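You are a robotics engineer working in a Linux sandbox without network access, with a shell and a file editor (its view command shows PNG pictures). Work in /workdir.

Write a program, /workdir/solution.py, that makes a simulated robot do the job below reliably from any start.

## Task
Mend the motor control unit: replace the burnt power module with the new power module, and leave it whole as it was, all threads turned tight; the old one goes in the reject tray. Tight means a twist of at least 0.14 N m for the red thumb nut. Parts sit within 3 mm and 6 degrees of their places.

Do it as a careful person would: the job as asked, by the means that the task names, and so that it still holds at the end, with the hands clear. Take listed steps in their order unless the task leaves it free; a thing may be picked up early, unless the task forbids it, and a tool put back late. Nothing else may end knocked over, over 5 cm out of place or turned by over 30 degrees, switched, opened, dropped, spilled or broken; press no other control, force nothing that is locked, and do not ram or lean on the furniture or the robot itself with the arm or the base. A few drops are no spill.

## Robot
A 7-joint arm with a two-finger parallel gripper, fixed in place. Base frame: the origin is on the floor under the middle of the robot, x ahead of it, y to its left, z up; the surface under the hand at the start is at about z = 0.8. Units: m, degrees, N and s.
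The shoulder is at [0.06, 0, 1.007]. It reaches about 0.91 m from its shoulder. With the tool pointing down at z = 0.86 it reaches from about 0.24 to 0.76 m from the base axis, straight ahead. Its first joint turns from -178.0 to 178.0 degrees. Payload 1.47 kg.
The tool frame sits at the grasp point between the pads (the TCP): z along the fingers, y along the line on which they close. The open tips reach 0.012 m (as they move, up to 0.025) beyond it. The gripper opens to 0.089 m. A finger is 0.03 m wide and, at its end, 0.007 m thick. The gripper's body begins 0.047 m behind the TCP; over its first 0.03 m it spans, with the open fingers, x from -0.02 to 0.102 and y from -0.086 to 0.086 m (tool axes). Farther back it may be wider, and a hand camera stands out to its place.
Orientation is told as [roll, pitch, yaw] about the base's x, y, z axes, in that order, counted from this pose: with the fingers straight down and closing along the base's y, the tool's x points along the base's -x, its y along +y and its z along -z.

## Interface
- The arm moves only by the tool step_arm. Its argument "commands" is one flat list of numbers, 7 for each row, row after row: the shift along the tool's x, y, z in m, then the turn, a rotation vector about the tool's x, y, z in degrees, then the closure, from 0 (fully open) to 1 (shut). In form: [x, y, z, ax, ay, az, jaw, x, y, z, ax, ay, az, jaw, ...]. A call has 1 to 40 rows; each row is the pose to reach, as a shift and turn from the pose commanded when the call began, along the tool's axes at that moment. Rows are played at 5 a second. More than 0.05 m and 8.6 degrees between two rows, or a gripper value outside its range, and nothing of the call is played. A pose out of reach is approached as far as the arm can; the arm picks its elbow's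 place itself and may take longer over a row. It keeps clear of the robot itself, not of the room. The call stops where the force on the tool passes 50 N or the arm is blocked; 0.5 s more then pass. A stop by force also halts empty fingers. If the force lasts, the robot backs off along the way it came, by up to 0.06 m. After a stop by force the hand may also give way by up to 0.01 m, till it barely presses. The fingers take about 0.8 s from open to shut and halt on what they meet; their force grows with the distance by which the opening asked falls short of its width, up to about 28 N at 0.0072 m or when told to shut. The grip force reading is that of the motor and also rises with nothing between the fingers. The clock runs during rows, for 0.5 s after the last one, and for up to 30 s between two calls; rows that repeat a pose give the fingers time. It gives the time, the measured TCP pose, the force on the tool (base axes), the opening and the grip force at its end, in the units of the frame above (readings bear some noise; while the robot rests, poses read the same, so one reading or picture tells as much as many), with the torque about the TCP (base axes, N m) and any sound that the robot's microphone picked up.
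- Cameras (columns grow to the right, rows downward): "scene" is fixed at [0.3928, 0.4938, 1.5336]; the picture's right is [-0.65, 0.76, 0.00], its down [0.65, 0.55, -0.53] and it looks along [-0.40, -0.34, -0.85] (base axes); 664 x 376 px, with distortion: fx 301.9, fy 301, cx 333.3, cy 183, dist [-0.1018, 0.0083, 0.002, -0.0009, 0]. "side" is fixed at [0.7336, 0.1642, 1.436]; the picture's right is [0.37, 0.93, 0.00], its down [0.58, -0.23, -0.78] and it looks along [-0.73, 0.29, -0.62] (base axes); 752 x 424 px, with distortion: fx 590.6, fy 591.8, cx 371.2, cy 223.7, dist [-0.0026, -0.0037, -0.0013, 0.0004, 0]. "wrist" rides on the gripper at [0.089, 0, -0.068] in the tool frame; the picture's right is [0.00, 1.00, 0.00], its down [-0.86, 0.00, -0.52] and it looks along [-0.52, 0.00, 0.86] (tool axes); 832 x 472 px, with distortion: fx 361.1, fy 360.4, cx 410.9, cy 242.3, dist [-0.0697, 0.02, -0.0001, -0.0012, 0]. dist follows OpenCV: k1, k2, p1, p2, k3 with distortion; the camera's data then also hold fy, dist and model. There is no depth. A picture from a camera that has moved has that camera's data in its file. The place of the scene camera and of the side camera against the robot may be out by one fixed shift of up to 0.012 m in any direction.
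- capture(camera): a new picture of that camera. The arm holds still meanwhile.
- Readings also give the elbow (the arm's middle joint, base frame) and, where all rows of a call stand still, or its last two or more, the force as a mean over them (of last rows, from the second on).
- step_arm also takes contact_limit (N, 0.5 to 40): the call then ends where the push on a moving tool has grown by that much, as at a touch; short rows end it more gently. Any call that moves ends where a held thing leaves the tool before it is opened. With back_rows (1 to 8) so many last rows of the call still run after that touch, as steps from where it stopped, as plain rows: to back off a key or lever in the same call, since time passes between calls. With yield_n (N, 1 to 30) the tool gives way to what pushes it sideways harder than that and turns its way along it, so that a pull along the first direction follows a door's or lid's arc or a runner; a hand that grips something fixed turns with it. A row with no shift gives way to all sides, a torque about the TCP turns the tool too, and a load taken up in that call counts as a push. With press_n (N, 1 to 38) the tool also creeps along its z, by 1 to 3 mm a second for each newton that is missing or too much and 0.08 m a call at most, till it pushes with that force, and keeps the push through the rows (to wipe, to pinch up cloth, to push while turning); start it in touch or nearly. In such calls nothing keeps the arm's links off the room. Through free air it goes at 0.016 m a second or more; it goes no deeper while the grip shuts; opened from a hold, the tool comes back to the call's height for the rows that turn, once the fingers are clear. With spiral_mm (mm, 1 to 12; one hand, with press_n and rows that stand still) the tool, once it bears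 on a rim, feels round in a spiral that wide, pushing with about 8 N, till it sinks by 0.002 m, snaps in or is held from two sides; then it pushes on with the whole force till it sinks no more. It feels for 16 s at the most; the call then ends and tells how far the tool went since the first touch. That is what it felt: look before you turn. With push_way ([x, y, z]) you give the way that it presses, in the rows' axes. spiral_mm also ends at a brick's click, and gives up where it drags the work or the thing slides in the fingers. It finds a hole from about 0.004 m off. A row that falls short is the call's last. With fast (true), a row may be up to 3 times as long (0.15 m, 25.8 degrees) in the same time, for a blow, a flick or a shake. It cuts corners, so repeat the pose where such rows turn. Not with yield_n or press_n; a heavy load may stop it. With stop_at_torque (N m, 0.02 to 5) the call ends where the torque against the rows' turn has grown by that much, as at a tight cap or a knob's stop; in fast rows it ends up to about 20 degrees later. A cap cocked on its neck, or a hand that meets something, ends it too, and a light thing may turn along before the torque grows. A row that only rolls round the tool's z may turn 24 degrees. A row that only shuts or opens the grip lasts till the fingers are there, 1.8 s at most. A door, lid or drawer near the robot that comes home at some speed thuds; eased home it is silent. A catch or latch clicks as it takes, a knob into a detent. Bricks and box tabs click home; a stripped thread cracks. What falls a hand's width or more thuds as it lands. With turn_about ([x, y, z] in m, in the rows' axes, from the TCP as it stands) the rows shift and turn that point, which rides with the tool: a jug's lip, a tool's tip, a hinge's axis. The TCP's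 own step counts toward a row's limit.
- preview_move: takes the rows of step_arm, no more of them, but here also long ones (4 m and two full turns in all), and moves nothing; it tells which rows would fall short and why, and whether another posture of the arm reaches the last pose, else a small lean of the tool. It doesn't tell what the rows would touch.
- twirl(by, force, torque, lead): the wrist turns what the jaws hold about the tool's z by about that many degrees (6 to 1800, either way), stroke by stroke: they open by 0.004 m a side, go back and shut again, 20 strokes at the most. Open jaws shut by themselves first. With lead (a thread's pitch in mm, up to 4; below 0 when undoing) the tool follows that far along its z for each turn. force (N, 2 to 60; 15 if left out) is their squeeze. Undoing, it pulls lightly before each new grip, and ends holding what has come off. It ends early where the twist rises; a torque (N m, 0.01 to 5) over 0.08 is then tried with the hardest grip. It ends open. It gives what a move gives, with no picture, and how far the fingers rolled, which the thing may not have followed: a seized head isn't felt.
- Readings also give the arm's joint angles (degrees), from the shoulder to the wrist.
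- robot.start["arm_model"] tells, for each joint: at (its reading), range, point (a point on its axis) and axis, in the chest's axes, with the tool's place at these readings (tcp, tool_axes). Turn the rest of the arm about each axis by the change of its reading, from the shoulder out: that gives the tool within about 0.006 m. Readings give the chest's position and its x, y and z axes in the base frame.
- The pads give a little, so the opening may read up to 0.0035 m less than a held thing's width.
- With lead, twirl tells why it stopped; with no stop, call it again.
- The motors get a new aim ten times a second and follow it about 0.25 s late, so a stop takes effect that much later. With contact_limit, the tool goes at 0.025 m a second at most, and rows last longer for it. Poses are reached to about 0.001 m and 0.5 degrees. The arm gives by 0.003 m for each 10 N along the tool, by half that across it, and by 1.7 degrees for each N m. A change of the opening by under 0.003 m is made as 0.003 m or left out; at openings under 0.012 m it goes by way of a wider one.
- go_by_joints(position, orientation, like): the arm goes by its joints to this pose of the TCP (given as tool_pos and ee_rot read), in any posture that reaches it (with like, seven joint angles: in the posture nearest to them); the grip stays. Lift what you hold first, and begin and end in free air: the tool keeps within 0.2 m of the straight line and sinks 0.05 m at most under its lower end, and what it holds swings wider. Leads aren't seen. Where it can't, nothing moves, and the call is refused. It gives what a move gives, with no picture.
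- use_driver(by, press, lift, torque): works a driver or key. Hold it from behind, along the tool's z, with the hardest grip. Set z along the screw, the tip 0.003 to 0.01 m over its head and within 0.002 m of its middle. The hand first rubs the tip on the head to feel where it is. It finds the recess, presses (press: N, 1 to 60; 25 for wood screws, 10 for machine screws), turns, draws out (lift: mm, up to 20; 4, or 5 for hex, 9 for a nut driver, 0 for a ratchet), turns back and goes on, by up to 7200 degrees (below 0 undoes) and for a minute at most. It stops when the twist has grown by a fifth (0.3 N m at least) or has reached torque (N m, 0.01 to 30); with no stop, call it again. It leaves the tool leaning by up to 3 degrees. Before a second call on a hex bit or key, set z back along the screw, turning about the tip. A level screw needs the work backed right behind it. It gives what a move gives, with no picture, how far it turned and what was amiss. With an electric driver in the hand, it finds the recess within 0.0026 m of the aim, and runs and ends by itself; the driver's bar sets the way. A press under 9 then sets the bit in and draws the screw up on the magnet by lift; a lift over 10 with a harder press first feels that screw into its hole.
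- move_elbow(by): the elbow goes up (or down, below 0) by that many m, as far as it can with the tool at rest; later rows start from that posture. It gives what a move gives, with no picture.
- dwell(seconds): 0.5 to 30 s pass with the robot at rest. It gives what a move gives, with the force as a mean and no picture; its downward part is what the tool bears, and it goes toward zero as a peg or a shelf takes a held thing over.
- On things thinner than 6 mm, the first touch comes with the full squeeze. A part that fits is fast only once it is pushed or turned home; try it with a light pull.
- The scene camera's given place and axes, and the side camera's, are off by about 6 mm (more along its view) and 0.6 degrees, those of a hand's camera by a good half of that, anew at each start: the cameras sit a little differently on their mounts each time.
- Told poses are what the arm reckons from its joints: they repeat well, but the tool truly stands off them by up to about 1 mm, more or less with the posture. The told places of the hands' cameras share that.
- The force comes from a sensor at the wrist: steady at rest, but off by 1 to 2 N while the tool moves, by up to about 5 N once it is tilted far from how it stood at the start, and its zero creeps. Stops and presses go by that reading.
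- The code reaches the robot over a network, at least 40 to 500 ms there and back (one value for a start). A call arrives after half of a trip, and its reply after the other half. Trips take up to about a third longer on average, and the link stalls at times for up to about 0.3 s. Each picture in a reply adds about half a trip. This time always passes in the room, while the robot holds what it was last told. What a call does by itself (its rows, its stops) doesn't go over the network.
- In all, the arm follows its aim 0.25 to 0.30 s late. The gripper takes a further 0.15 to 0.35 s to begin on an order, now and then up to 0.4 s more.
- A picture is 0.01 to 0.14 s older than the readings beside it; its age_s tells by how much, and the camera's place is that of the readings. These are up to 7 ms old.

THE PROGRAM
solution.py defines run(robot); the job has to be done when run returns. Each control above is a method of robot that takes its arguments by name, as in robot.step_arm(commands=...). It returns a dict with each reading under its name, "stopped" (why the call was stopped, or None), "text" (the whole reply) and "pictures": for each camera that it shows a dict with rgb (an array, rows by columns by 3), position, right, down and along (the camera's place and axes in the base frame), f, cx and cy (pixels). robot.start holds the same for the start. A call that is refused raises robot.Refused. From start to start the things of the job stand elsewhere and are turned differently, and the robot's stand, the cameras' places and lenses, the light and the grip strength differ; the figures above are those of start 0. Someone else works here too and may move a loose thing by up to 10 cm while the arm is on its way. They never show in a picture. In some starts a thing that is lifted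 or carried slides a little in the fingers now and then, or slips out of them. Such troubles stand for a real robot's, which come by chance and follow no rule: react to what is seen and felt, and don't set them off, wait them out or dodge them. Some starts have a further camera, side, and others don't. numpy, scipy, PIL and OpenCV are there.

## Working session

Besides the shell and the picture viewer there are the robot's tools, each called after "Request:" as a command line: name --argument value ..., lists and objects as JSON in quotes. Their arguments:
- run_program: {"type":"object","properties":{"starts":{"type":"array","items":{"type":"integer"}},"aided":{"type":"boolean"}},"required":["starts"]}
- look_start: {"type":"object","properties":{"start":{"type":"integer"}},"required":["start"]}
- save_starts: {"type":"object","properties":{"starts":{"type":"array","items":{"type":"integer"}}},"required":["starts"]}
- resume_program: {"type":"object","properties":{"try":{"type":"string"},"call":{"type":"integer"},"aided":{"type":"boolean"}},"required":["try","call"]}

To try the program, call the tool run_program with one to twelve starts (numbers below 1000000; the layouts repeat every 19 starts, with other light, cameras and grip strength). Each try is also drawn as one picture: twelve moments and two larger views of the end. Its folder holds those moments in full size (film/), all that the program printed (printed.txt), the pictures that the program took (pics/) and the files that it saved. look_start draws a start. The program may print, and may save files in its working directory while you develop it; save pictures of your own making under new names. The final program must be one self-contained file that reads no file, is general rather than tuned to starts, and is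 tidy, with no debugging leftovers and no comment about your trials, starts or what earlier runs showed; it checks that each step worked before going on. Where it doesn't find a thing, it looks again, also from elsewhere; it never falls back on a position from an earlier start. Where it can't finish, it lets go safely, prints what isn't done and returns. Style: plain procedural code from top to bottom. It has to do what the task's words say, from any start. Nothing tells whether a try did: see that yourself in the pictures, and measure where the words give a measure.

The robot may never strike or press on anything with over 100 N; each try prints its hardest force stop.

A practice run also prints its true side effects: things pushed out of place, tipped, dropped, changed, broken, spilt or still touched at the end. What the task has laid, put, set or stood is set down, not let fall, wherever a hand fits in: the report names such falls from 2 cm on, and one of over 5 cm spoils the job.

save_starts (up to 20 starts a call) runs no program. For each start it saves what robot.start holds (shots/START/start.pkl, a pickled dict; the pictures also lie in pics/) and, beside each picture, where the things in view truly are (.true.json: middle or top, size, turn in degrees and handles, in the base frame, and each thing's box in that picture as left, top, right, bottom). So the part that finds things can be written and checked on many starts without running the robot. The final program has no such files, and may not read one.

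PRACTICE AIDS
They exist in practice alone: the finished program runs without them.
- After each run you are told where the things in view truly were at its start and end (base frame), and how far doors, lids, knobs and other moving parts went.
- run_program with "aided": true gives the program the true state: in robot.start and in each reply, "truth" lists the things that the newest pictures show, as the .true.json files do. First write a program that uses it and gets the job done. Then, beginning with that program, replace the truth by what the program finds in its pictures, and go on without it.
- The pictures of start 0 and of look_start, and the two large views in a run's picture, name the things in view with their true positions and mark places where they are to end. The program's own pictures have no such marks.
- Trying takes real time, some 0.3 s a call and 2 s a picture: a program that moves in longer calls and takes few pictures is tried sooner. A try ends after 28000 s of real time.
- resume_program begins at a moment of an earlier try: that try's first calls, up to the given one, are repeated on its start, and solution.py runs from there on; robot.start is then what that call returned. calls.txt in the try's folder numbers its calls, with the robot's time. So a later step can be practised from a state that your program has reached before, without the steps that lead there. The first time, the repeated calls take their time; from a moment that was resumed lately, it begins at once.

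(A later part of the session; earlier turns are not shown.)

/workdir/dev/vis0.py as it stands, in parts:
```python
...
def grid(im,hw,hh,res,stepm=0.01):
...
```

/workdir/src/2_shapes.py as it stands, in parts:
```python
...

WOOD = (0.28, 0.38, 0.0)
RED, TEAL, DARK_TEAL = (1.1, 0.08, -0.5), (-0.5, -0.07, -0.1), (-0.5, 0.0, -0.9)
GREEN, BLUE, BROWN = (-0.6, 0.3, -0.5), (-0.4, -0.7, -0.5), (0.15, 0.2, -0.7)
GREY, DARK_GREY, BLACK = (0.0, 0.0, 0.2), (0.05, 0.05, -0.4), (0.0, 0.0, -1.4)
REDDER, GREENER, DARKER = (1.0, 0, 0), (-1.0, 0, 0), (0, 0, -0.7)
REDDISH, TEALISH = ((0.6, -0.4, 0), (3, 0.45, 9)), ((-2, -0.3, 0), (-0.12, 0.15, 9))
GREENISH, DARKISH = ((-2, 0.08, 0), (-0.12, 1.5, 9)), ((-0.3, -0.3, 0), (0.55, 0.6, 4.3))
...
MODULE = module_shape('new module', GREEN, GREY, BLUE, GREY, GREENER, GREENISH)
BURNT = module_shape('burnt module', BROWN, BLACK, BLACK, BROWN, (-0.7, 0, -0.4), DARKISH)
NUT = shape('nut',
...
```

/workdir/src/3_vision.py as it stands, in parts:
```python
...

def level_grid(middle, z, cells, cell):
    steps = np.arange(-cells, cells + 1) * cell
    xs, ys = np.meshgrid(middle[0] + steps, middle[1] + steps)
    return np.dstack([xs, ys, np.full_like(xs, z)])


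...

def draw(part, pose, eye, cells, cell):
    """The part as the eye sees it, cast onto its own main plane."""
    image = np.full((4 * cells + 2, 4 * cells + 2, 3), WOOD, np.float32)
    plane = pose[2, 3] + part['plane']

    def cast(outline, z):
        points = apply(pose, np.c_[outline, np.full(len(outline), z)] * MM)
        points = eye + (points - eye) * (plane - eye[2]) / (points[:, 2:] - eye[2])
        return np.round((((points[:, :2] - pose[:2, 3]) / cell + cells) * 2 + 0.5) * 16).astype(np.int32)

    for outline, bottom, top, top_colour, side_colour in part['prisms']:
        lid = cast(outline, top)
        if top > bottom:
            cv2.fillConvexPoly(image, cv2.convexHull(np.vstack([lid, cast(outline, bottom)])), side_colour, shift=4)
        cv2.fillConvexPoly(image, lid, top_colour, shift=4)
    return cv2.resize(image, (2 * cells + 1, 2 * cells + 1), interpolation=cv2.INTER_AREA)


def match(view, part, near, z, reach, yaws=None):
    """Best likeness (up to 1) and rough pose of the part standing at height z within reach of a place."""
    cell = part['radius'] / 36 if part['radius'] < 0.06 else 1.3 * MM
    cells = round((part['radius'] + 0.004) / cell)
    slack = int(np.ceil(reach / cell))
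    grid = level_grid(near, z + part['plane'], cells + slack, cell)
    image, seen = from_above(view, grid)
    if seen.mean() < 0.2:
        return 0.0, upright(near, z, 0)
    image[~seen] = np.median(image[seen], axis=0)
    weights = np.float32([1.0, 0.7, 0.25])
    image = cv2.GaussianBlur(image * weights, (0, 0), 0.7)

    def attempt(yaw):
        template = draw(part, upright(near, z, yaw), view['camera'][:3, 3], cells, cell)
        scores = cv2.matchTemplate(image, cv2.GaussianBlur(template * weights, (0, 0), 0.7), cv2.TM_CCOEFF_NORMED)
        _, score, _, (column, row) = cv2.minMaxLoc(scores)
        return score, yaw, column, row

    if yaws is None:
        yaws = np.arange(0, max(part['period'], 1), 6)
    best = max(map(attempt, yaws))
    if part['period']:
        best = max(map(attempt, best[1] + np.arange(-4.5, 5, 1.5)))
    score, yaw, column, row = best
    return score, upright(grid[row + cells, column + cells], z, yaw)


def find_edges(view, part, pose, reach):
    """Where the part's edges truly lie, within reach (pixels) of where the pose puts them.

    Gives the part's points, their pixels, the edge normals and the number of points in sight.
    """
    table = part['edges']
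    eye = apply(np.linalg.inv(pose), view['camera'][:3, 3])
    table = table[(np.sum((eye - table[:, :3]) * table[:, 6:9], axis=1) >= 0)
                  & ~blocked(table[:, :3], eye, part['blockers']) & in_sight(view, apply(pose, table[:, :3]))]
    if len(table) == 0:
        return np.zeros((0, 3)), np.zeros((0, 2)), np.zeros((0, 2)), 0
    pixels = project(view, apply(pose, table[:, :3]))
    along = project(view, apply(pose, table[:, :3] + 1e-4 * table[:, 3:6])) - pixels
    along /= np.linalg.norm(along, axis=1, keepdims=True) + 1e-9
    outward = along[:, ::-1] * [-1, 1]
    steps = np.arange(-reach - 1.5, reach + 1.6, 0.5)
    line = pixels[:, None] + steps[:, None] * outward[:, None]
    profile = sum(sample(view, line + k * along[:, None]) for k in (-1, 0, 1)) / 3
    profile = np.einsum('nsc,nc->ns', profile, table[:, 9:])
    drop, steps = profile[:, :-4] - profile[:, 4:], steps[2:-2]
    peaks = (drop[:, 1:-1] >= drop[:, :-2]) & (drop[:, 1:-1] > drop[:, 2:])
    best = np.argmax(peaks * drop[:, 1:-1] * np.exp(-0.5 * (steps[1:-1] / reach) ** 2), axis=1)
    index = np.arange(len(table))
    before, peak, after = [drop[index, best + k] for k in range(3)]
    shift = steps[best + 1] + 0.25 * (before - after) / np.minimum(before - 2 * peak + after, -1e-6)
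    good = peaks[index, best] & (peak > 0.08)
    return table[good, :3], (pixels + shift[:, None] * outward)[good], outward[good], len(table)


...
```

View /workdir/v/a.jpg

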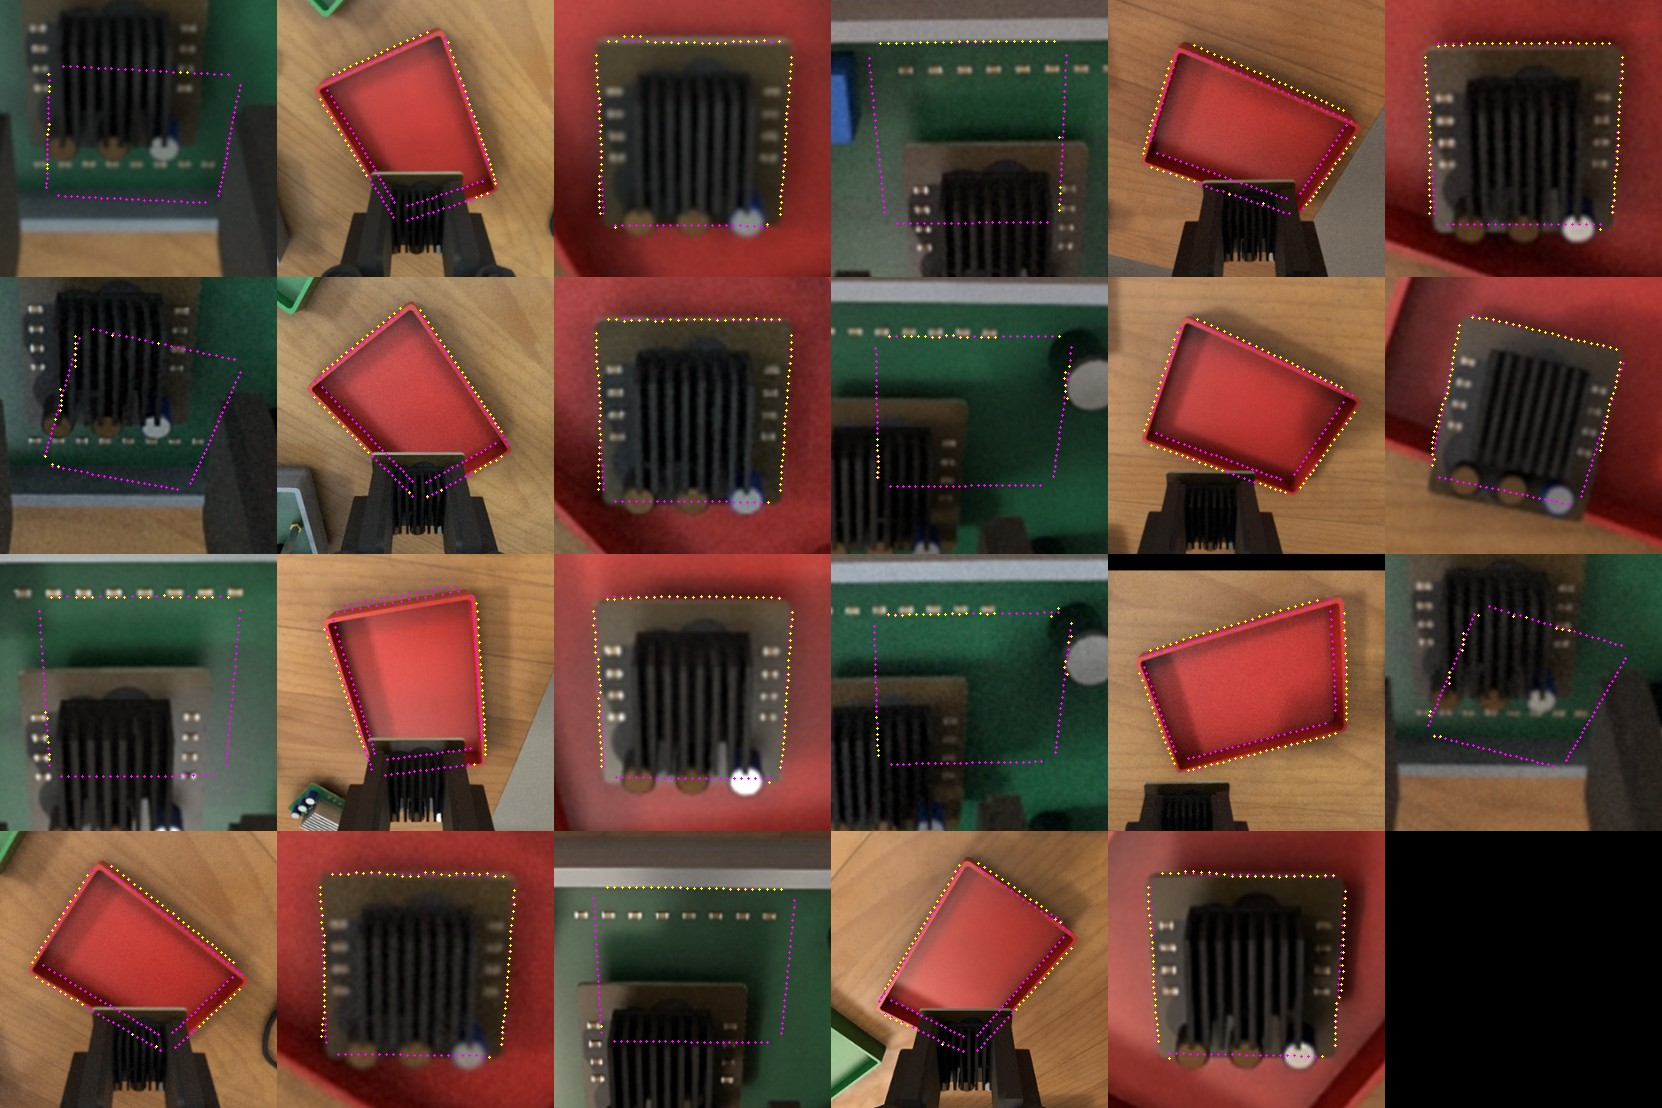

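```bash
cd /workdir && python3 - <<'E'
s=open('src/3_vision.py').read()
s=s.replace("def draw(part, pose, eye, cells, cell):","def draw(part, pose, eye, cells, cell, ground):").replace("3), WOOD, np.float32)","3), ground, np.float32)")
s=s.replace("""    image[~seen] = np.median(image[seen], axis=0)
""","""    around = seen & (np.linalg.norm(grid[..., :2] - near[:2], axis=2) > part['radius'])
    ground = image[~seen] = np.median(image[around if around.any() else seen], axis=0)
""")
s=s.replace("    weights = np.float32([1.0, 0.7, 0.25])\n","").replace("* weights","* WEIGHTS").replace("cells, cell)\n        scores","cells, cell, ground)\n        scores")
s=s.replace("""    profile = np.einsum('nsc,nc->ns', profile, table[:, 9:])
""","""    usual = np.median(profile[:, :3] - profile[:, -3:], axis=(0, 1)) * WEIGHTS
    contrast = np.where(table[:, 9:].any(axis=1, keepdims=True), table[:, 9:],
                        usual * WEIGHTS / (np.linalg.norm(usual) + 1e-6))
    profile = np.einsum('nsc,nc->ns', profile, contrast)
""")
open('src/3_vision.py','w').write(s)
s=open('src/2_shapes.py').read()
s=s.replace("WOOD = (0.28, 0.38, 0.0)\n","WEIGHTS = np.float32([1.0, 0.7, 0.25])\n")
s=s.replace("REDDER, GREENER, DARKER = (1.0, 0, 0), (-1.0, 0, 0), (0, 0, -0.7)","REDDER, GREENER, DARKER, AS_SEEN = (1.0, 0, 0), (-1.0, 0, 0), (0, 0, -0.7), (0, 0, 0)")
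s=s.replace("(-0.7, 0, -0.4), DARKISH)","AS_SEEN, DARKISH)")
s=s.replace("""RED, TEAL, DARK_TEAL = (1.1, 0.08, -0.5), (-0.5, -0.07, -0.1), (-0.5, 0.0, -0.9)
GREEN, BLUE, BROWN = (-0.6, 0.3, -0.5), (-0.4, -0.7, -0.5), (0.15, 0.2, -0.7)
GREY, DARK_GREY, BLACK = (0.0, 0.0, 0.2), (0.05, 0.05, -0.4), (0.0, 0.0, -1.4)""","""RED, TEAL, DARK_TEAL = (1.1, 0.08, 4.5), (-0.5, -0.07, 4.8), (-0.5, 0.0, 4.0)
GREEN, BLUE, BROWN = (-0.6, 0.3, 4.4), (-0.4, -0.7, 4.4), (0.15, 0.2, 4.3)
GREY, DARK_GREY, BLACK = (0.0, 0.0, 5.1), (0.05, 0.05, 4.5), (0.0, 0.0, 3.5)""")
open('src/2_shapes.py','w').write(s)
E
python3 t6.py | cut -c1-270
```

```text
0
 uni 0.83/0.99(0.4,-0.3,0) uni 0.84/0.95(-0.2,-0.2,0) uni 0.83/0.93(-0.4,-0.1,0) bur 0.84/0.88(0.4,0.5,0) bur 0.82/0.67(-0.8,-0.0,0) rej 0.66/0.09(-11.2,13.0,60) bur 0.96/0.96(-0.8,0.9,-0) new 0.72/0.65(0.5,-1.1,-0) cov 0.70/0.98(-0.5,0.1,0) cov 0.72/0.99(0.1,-0.2,0)
1
 uni 0.80/0.99(-0.7,-0.5,1) uni 0.84/0.94(-0.8,-0.2,-0) uni 0.85/0.94(-0.7,-0.1,1) bur 0.69/0.93(0.7,-0.0,1) bur 0.75/0.79(-0.5,0.8,0) rej 0.76/0.86(-1.1,0.4,0) bur 0.89/0.96(-0.8,0.8,0) new 0.62/0.47(-0.4,-0.9,0) cov 0.79/1.00(-0.6,-0.9,0) cov 0.75/0.99(-0.9,-0.7,1)
3
 uni 0.79/0.99(-0.1,0.7,-1) uni 0.83/0.96(0.1,0.6,-1) uni 0.82/0.95(-0.6,0.5,-1) bur 0.79/0.90(-0.0,1.3,-1) bur 0.77/0.68(-0.5,1.6,-1) rej 0.70/0.86(-0.7,0.2,-1) bur 0.94/0.99(-0.8,0.8,-1) new 0.65/0.56(-0.0,-0.4,-1) cov 0.68/0.95(-0.5,1.3,-0) cov 0.78/0.99(-0.1,0.5,-1)
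4
 uni 0.84/0.95(-0.2,0.3,-0) uni 0.85/0.94(-0.0,0.1,-0) uni 0.82/0.94(0.4,0.2,-0) bur 0.90/0.68(-0.7,1.1,-0) bur 0.92/0.68(-0.4,1.2,-0) rej 0.89/0.96(0.4,0.2,-0) bur 0.75/0.76(0.0,-0.2,-1) new 0.70/0.60(-0.2,1.0,0) cov 0.70/1.00(0.6,0.2,-0) cov 0.62/1.00(0.0,0.9,-0)
5
 uni 0.80/0.99(-0.8,-0.1,0) uni 0.82/0.94(-0.4,0.7,0) uni 0.81/0.95(-0.6,0.9,0) bur 0.63/0.79(-0.1,1.1,-1) bur 0.77/0.64(-1.0,1.6,0) rej 0.66/0.37(-0.0,3.2,-1) bur 0.88/0.97(0.1,1.7,0) new 0.64/0.45(-0.8,-0.1,-0) cov 0.77/1.00(0.1,0.5,-0) cov 0.75/0.96(-0.3,0.5,0)
6
 uni 0.84/0.97(-0.3,0.2,1) uni 0.85/0.95(-0.6,0.3,1) uni 0.84/0.95(-0.4,-0.7,1) bur 0.91/0.70(-0.8,0.5,1) bur 0.93/0.68(-0.8,0.9,1) rej 0.95/1.00(0.1,0.3,0) new 0.84/0.57(-0.9,-1.0,1) cov 0.77/0.99(0.2,-0.7,1) cov 0.72/1.00(-0.3,-0.6,1)
7
 uni 0.82/0.99(-0.1,0.0,-1) uni 0.84/0.95(-0.3,0.1,-1) uni 0.84/0.95(-0.1,-0.3,-1) bur 0.77/0.78(0.3,0.6,-1) bur 0.73/0.64(-0.8,1.2,-2) rej 0.73/0.81(-1.0,0.2,-0) bur 0.93/0.89(-1.5,0.2,-1) new 0.57/0.45(-0.2,-1.3,-1) cov 0.67/0.96(-1.5,0.3,-1) cov 0.77/0.93(-1.1,0.6,-1
8
 uni 0.79/0.97(-0.5,-1.1,-0) uni 0.80/0.94(-0.6,-0.9,0) uni 0.79/0.94(-0.6,-0.5,-0) bur 0.72/0.82(-0.4,-0.3,0) bur 0.66/0.67(0.1,0.2,-1) rej 0.61/0.79(-1.2,-1.3,-0) bur 0.84/0.96(0.1,0.2,-0) new 0.45/0.42(-0.5,-1.4,-0) cov 0.75/0.98(-1.0,-0.7,0) cov 0.53/1.00(-1.0,-0.6,
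```

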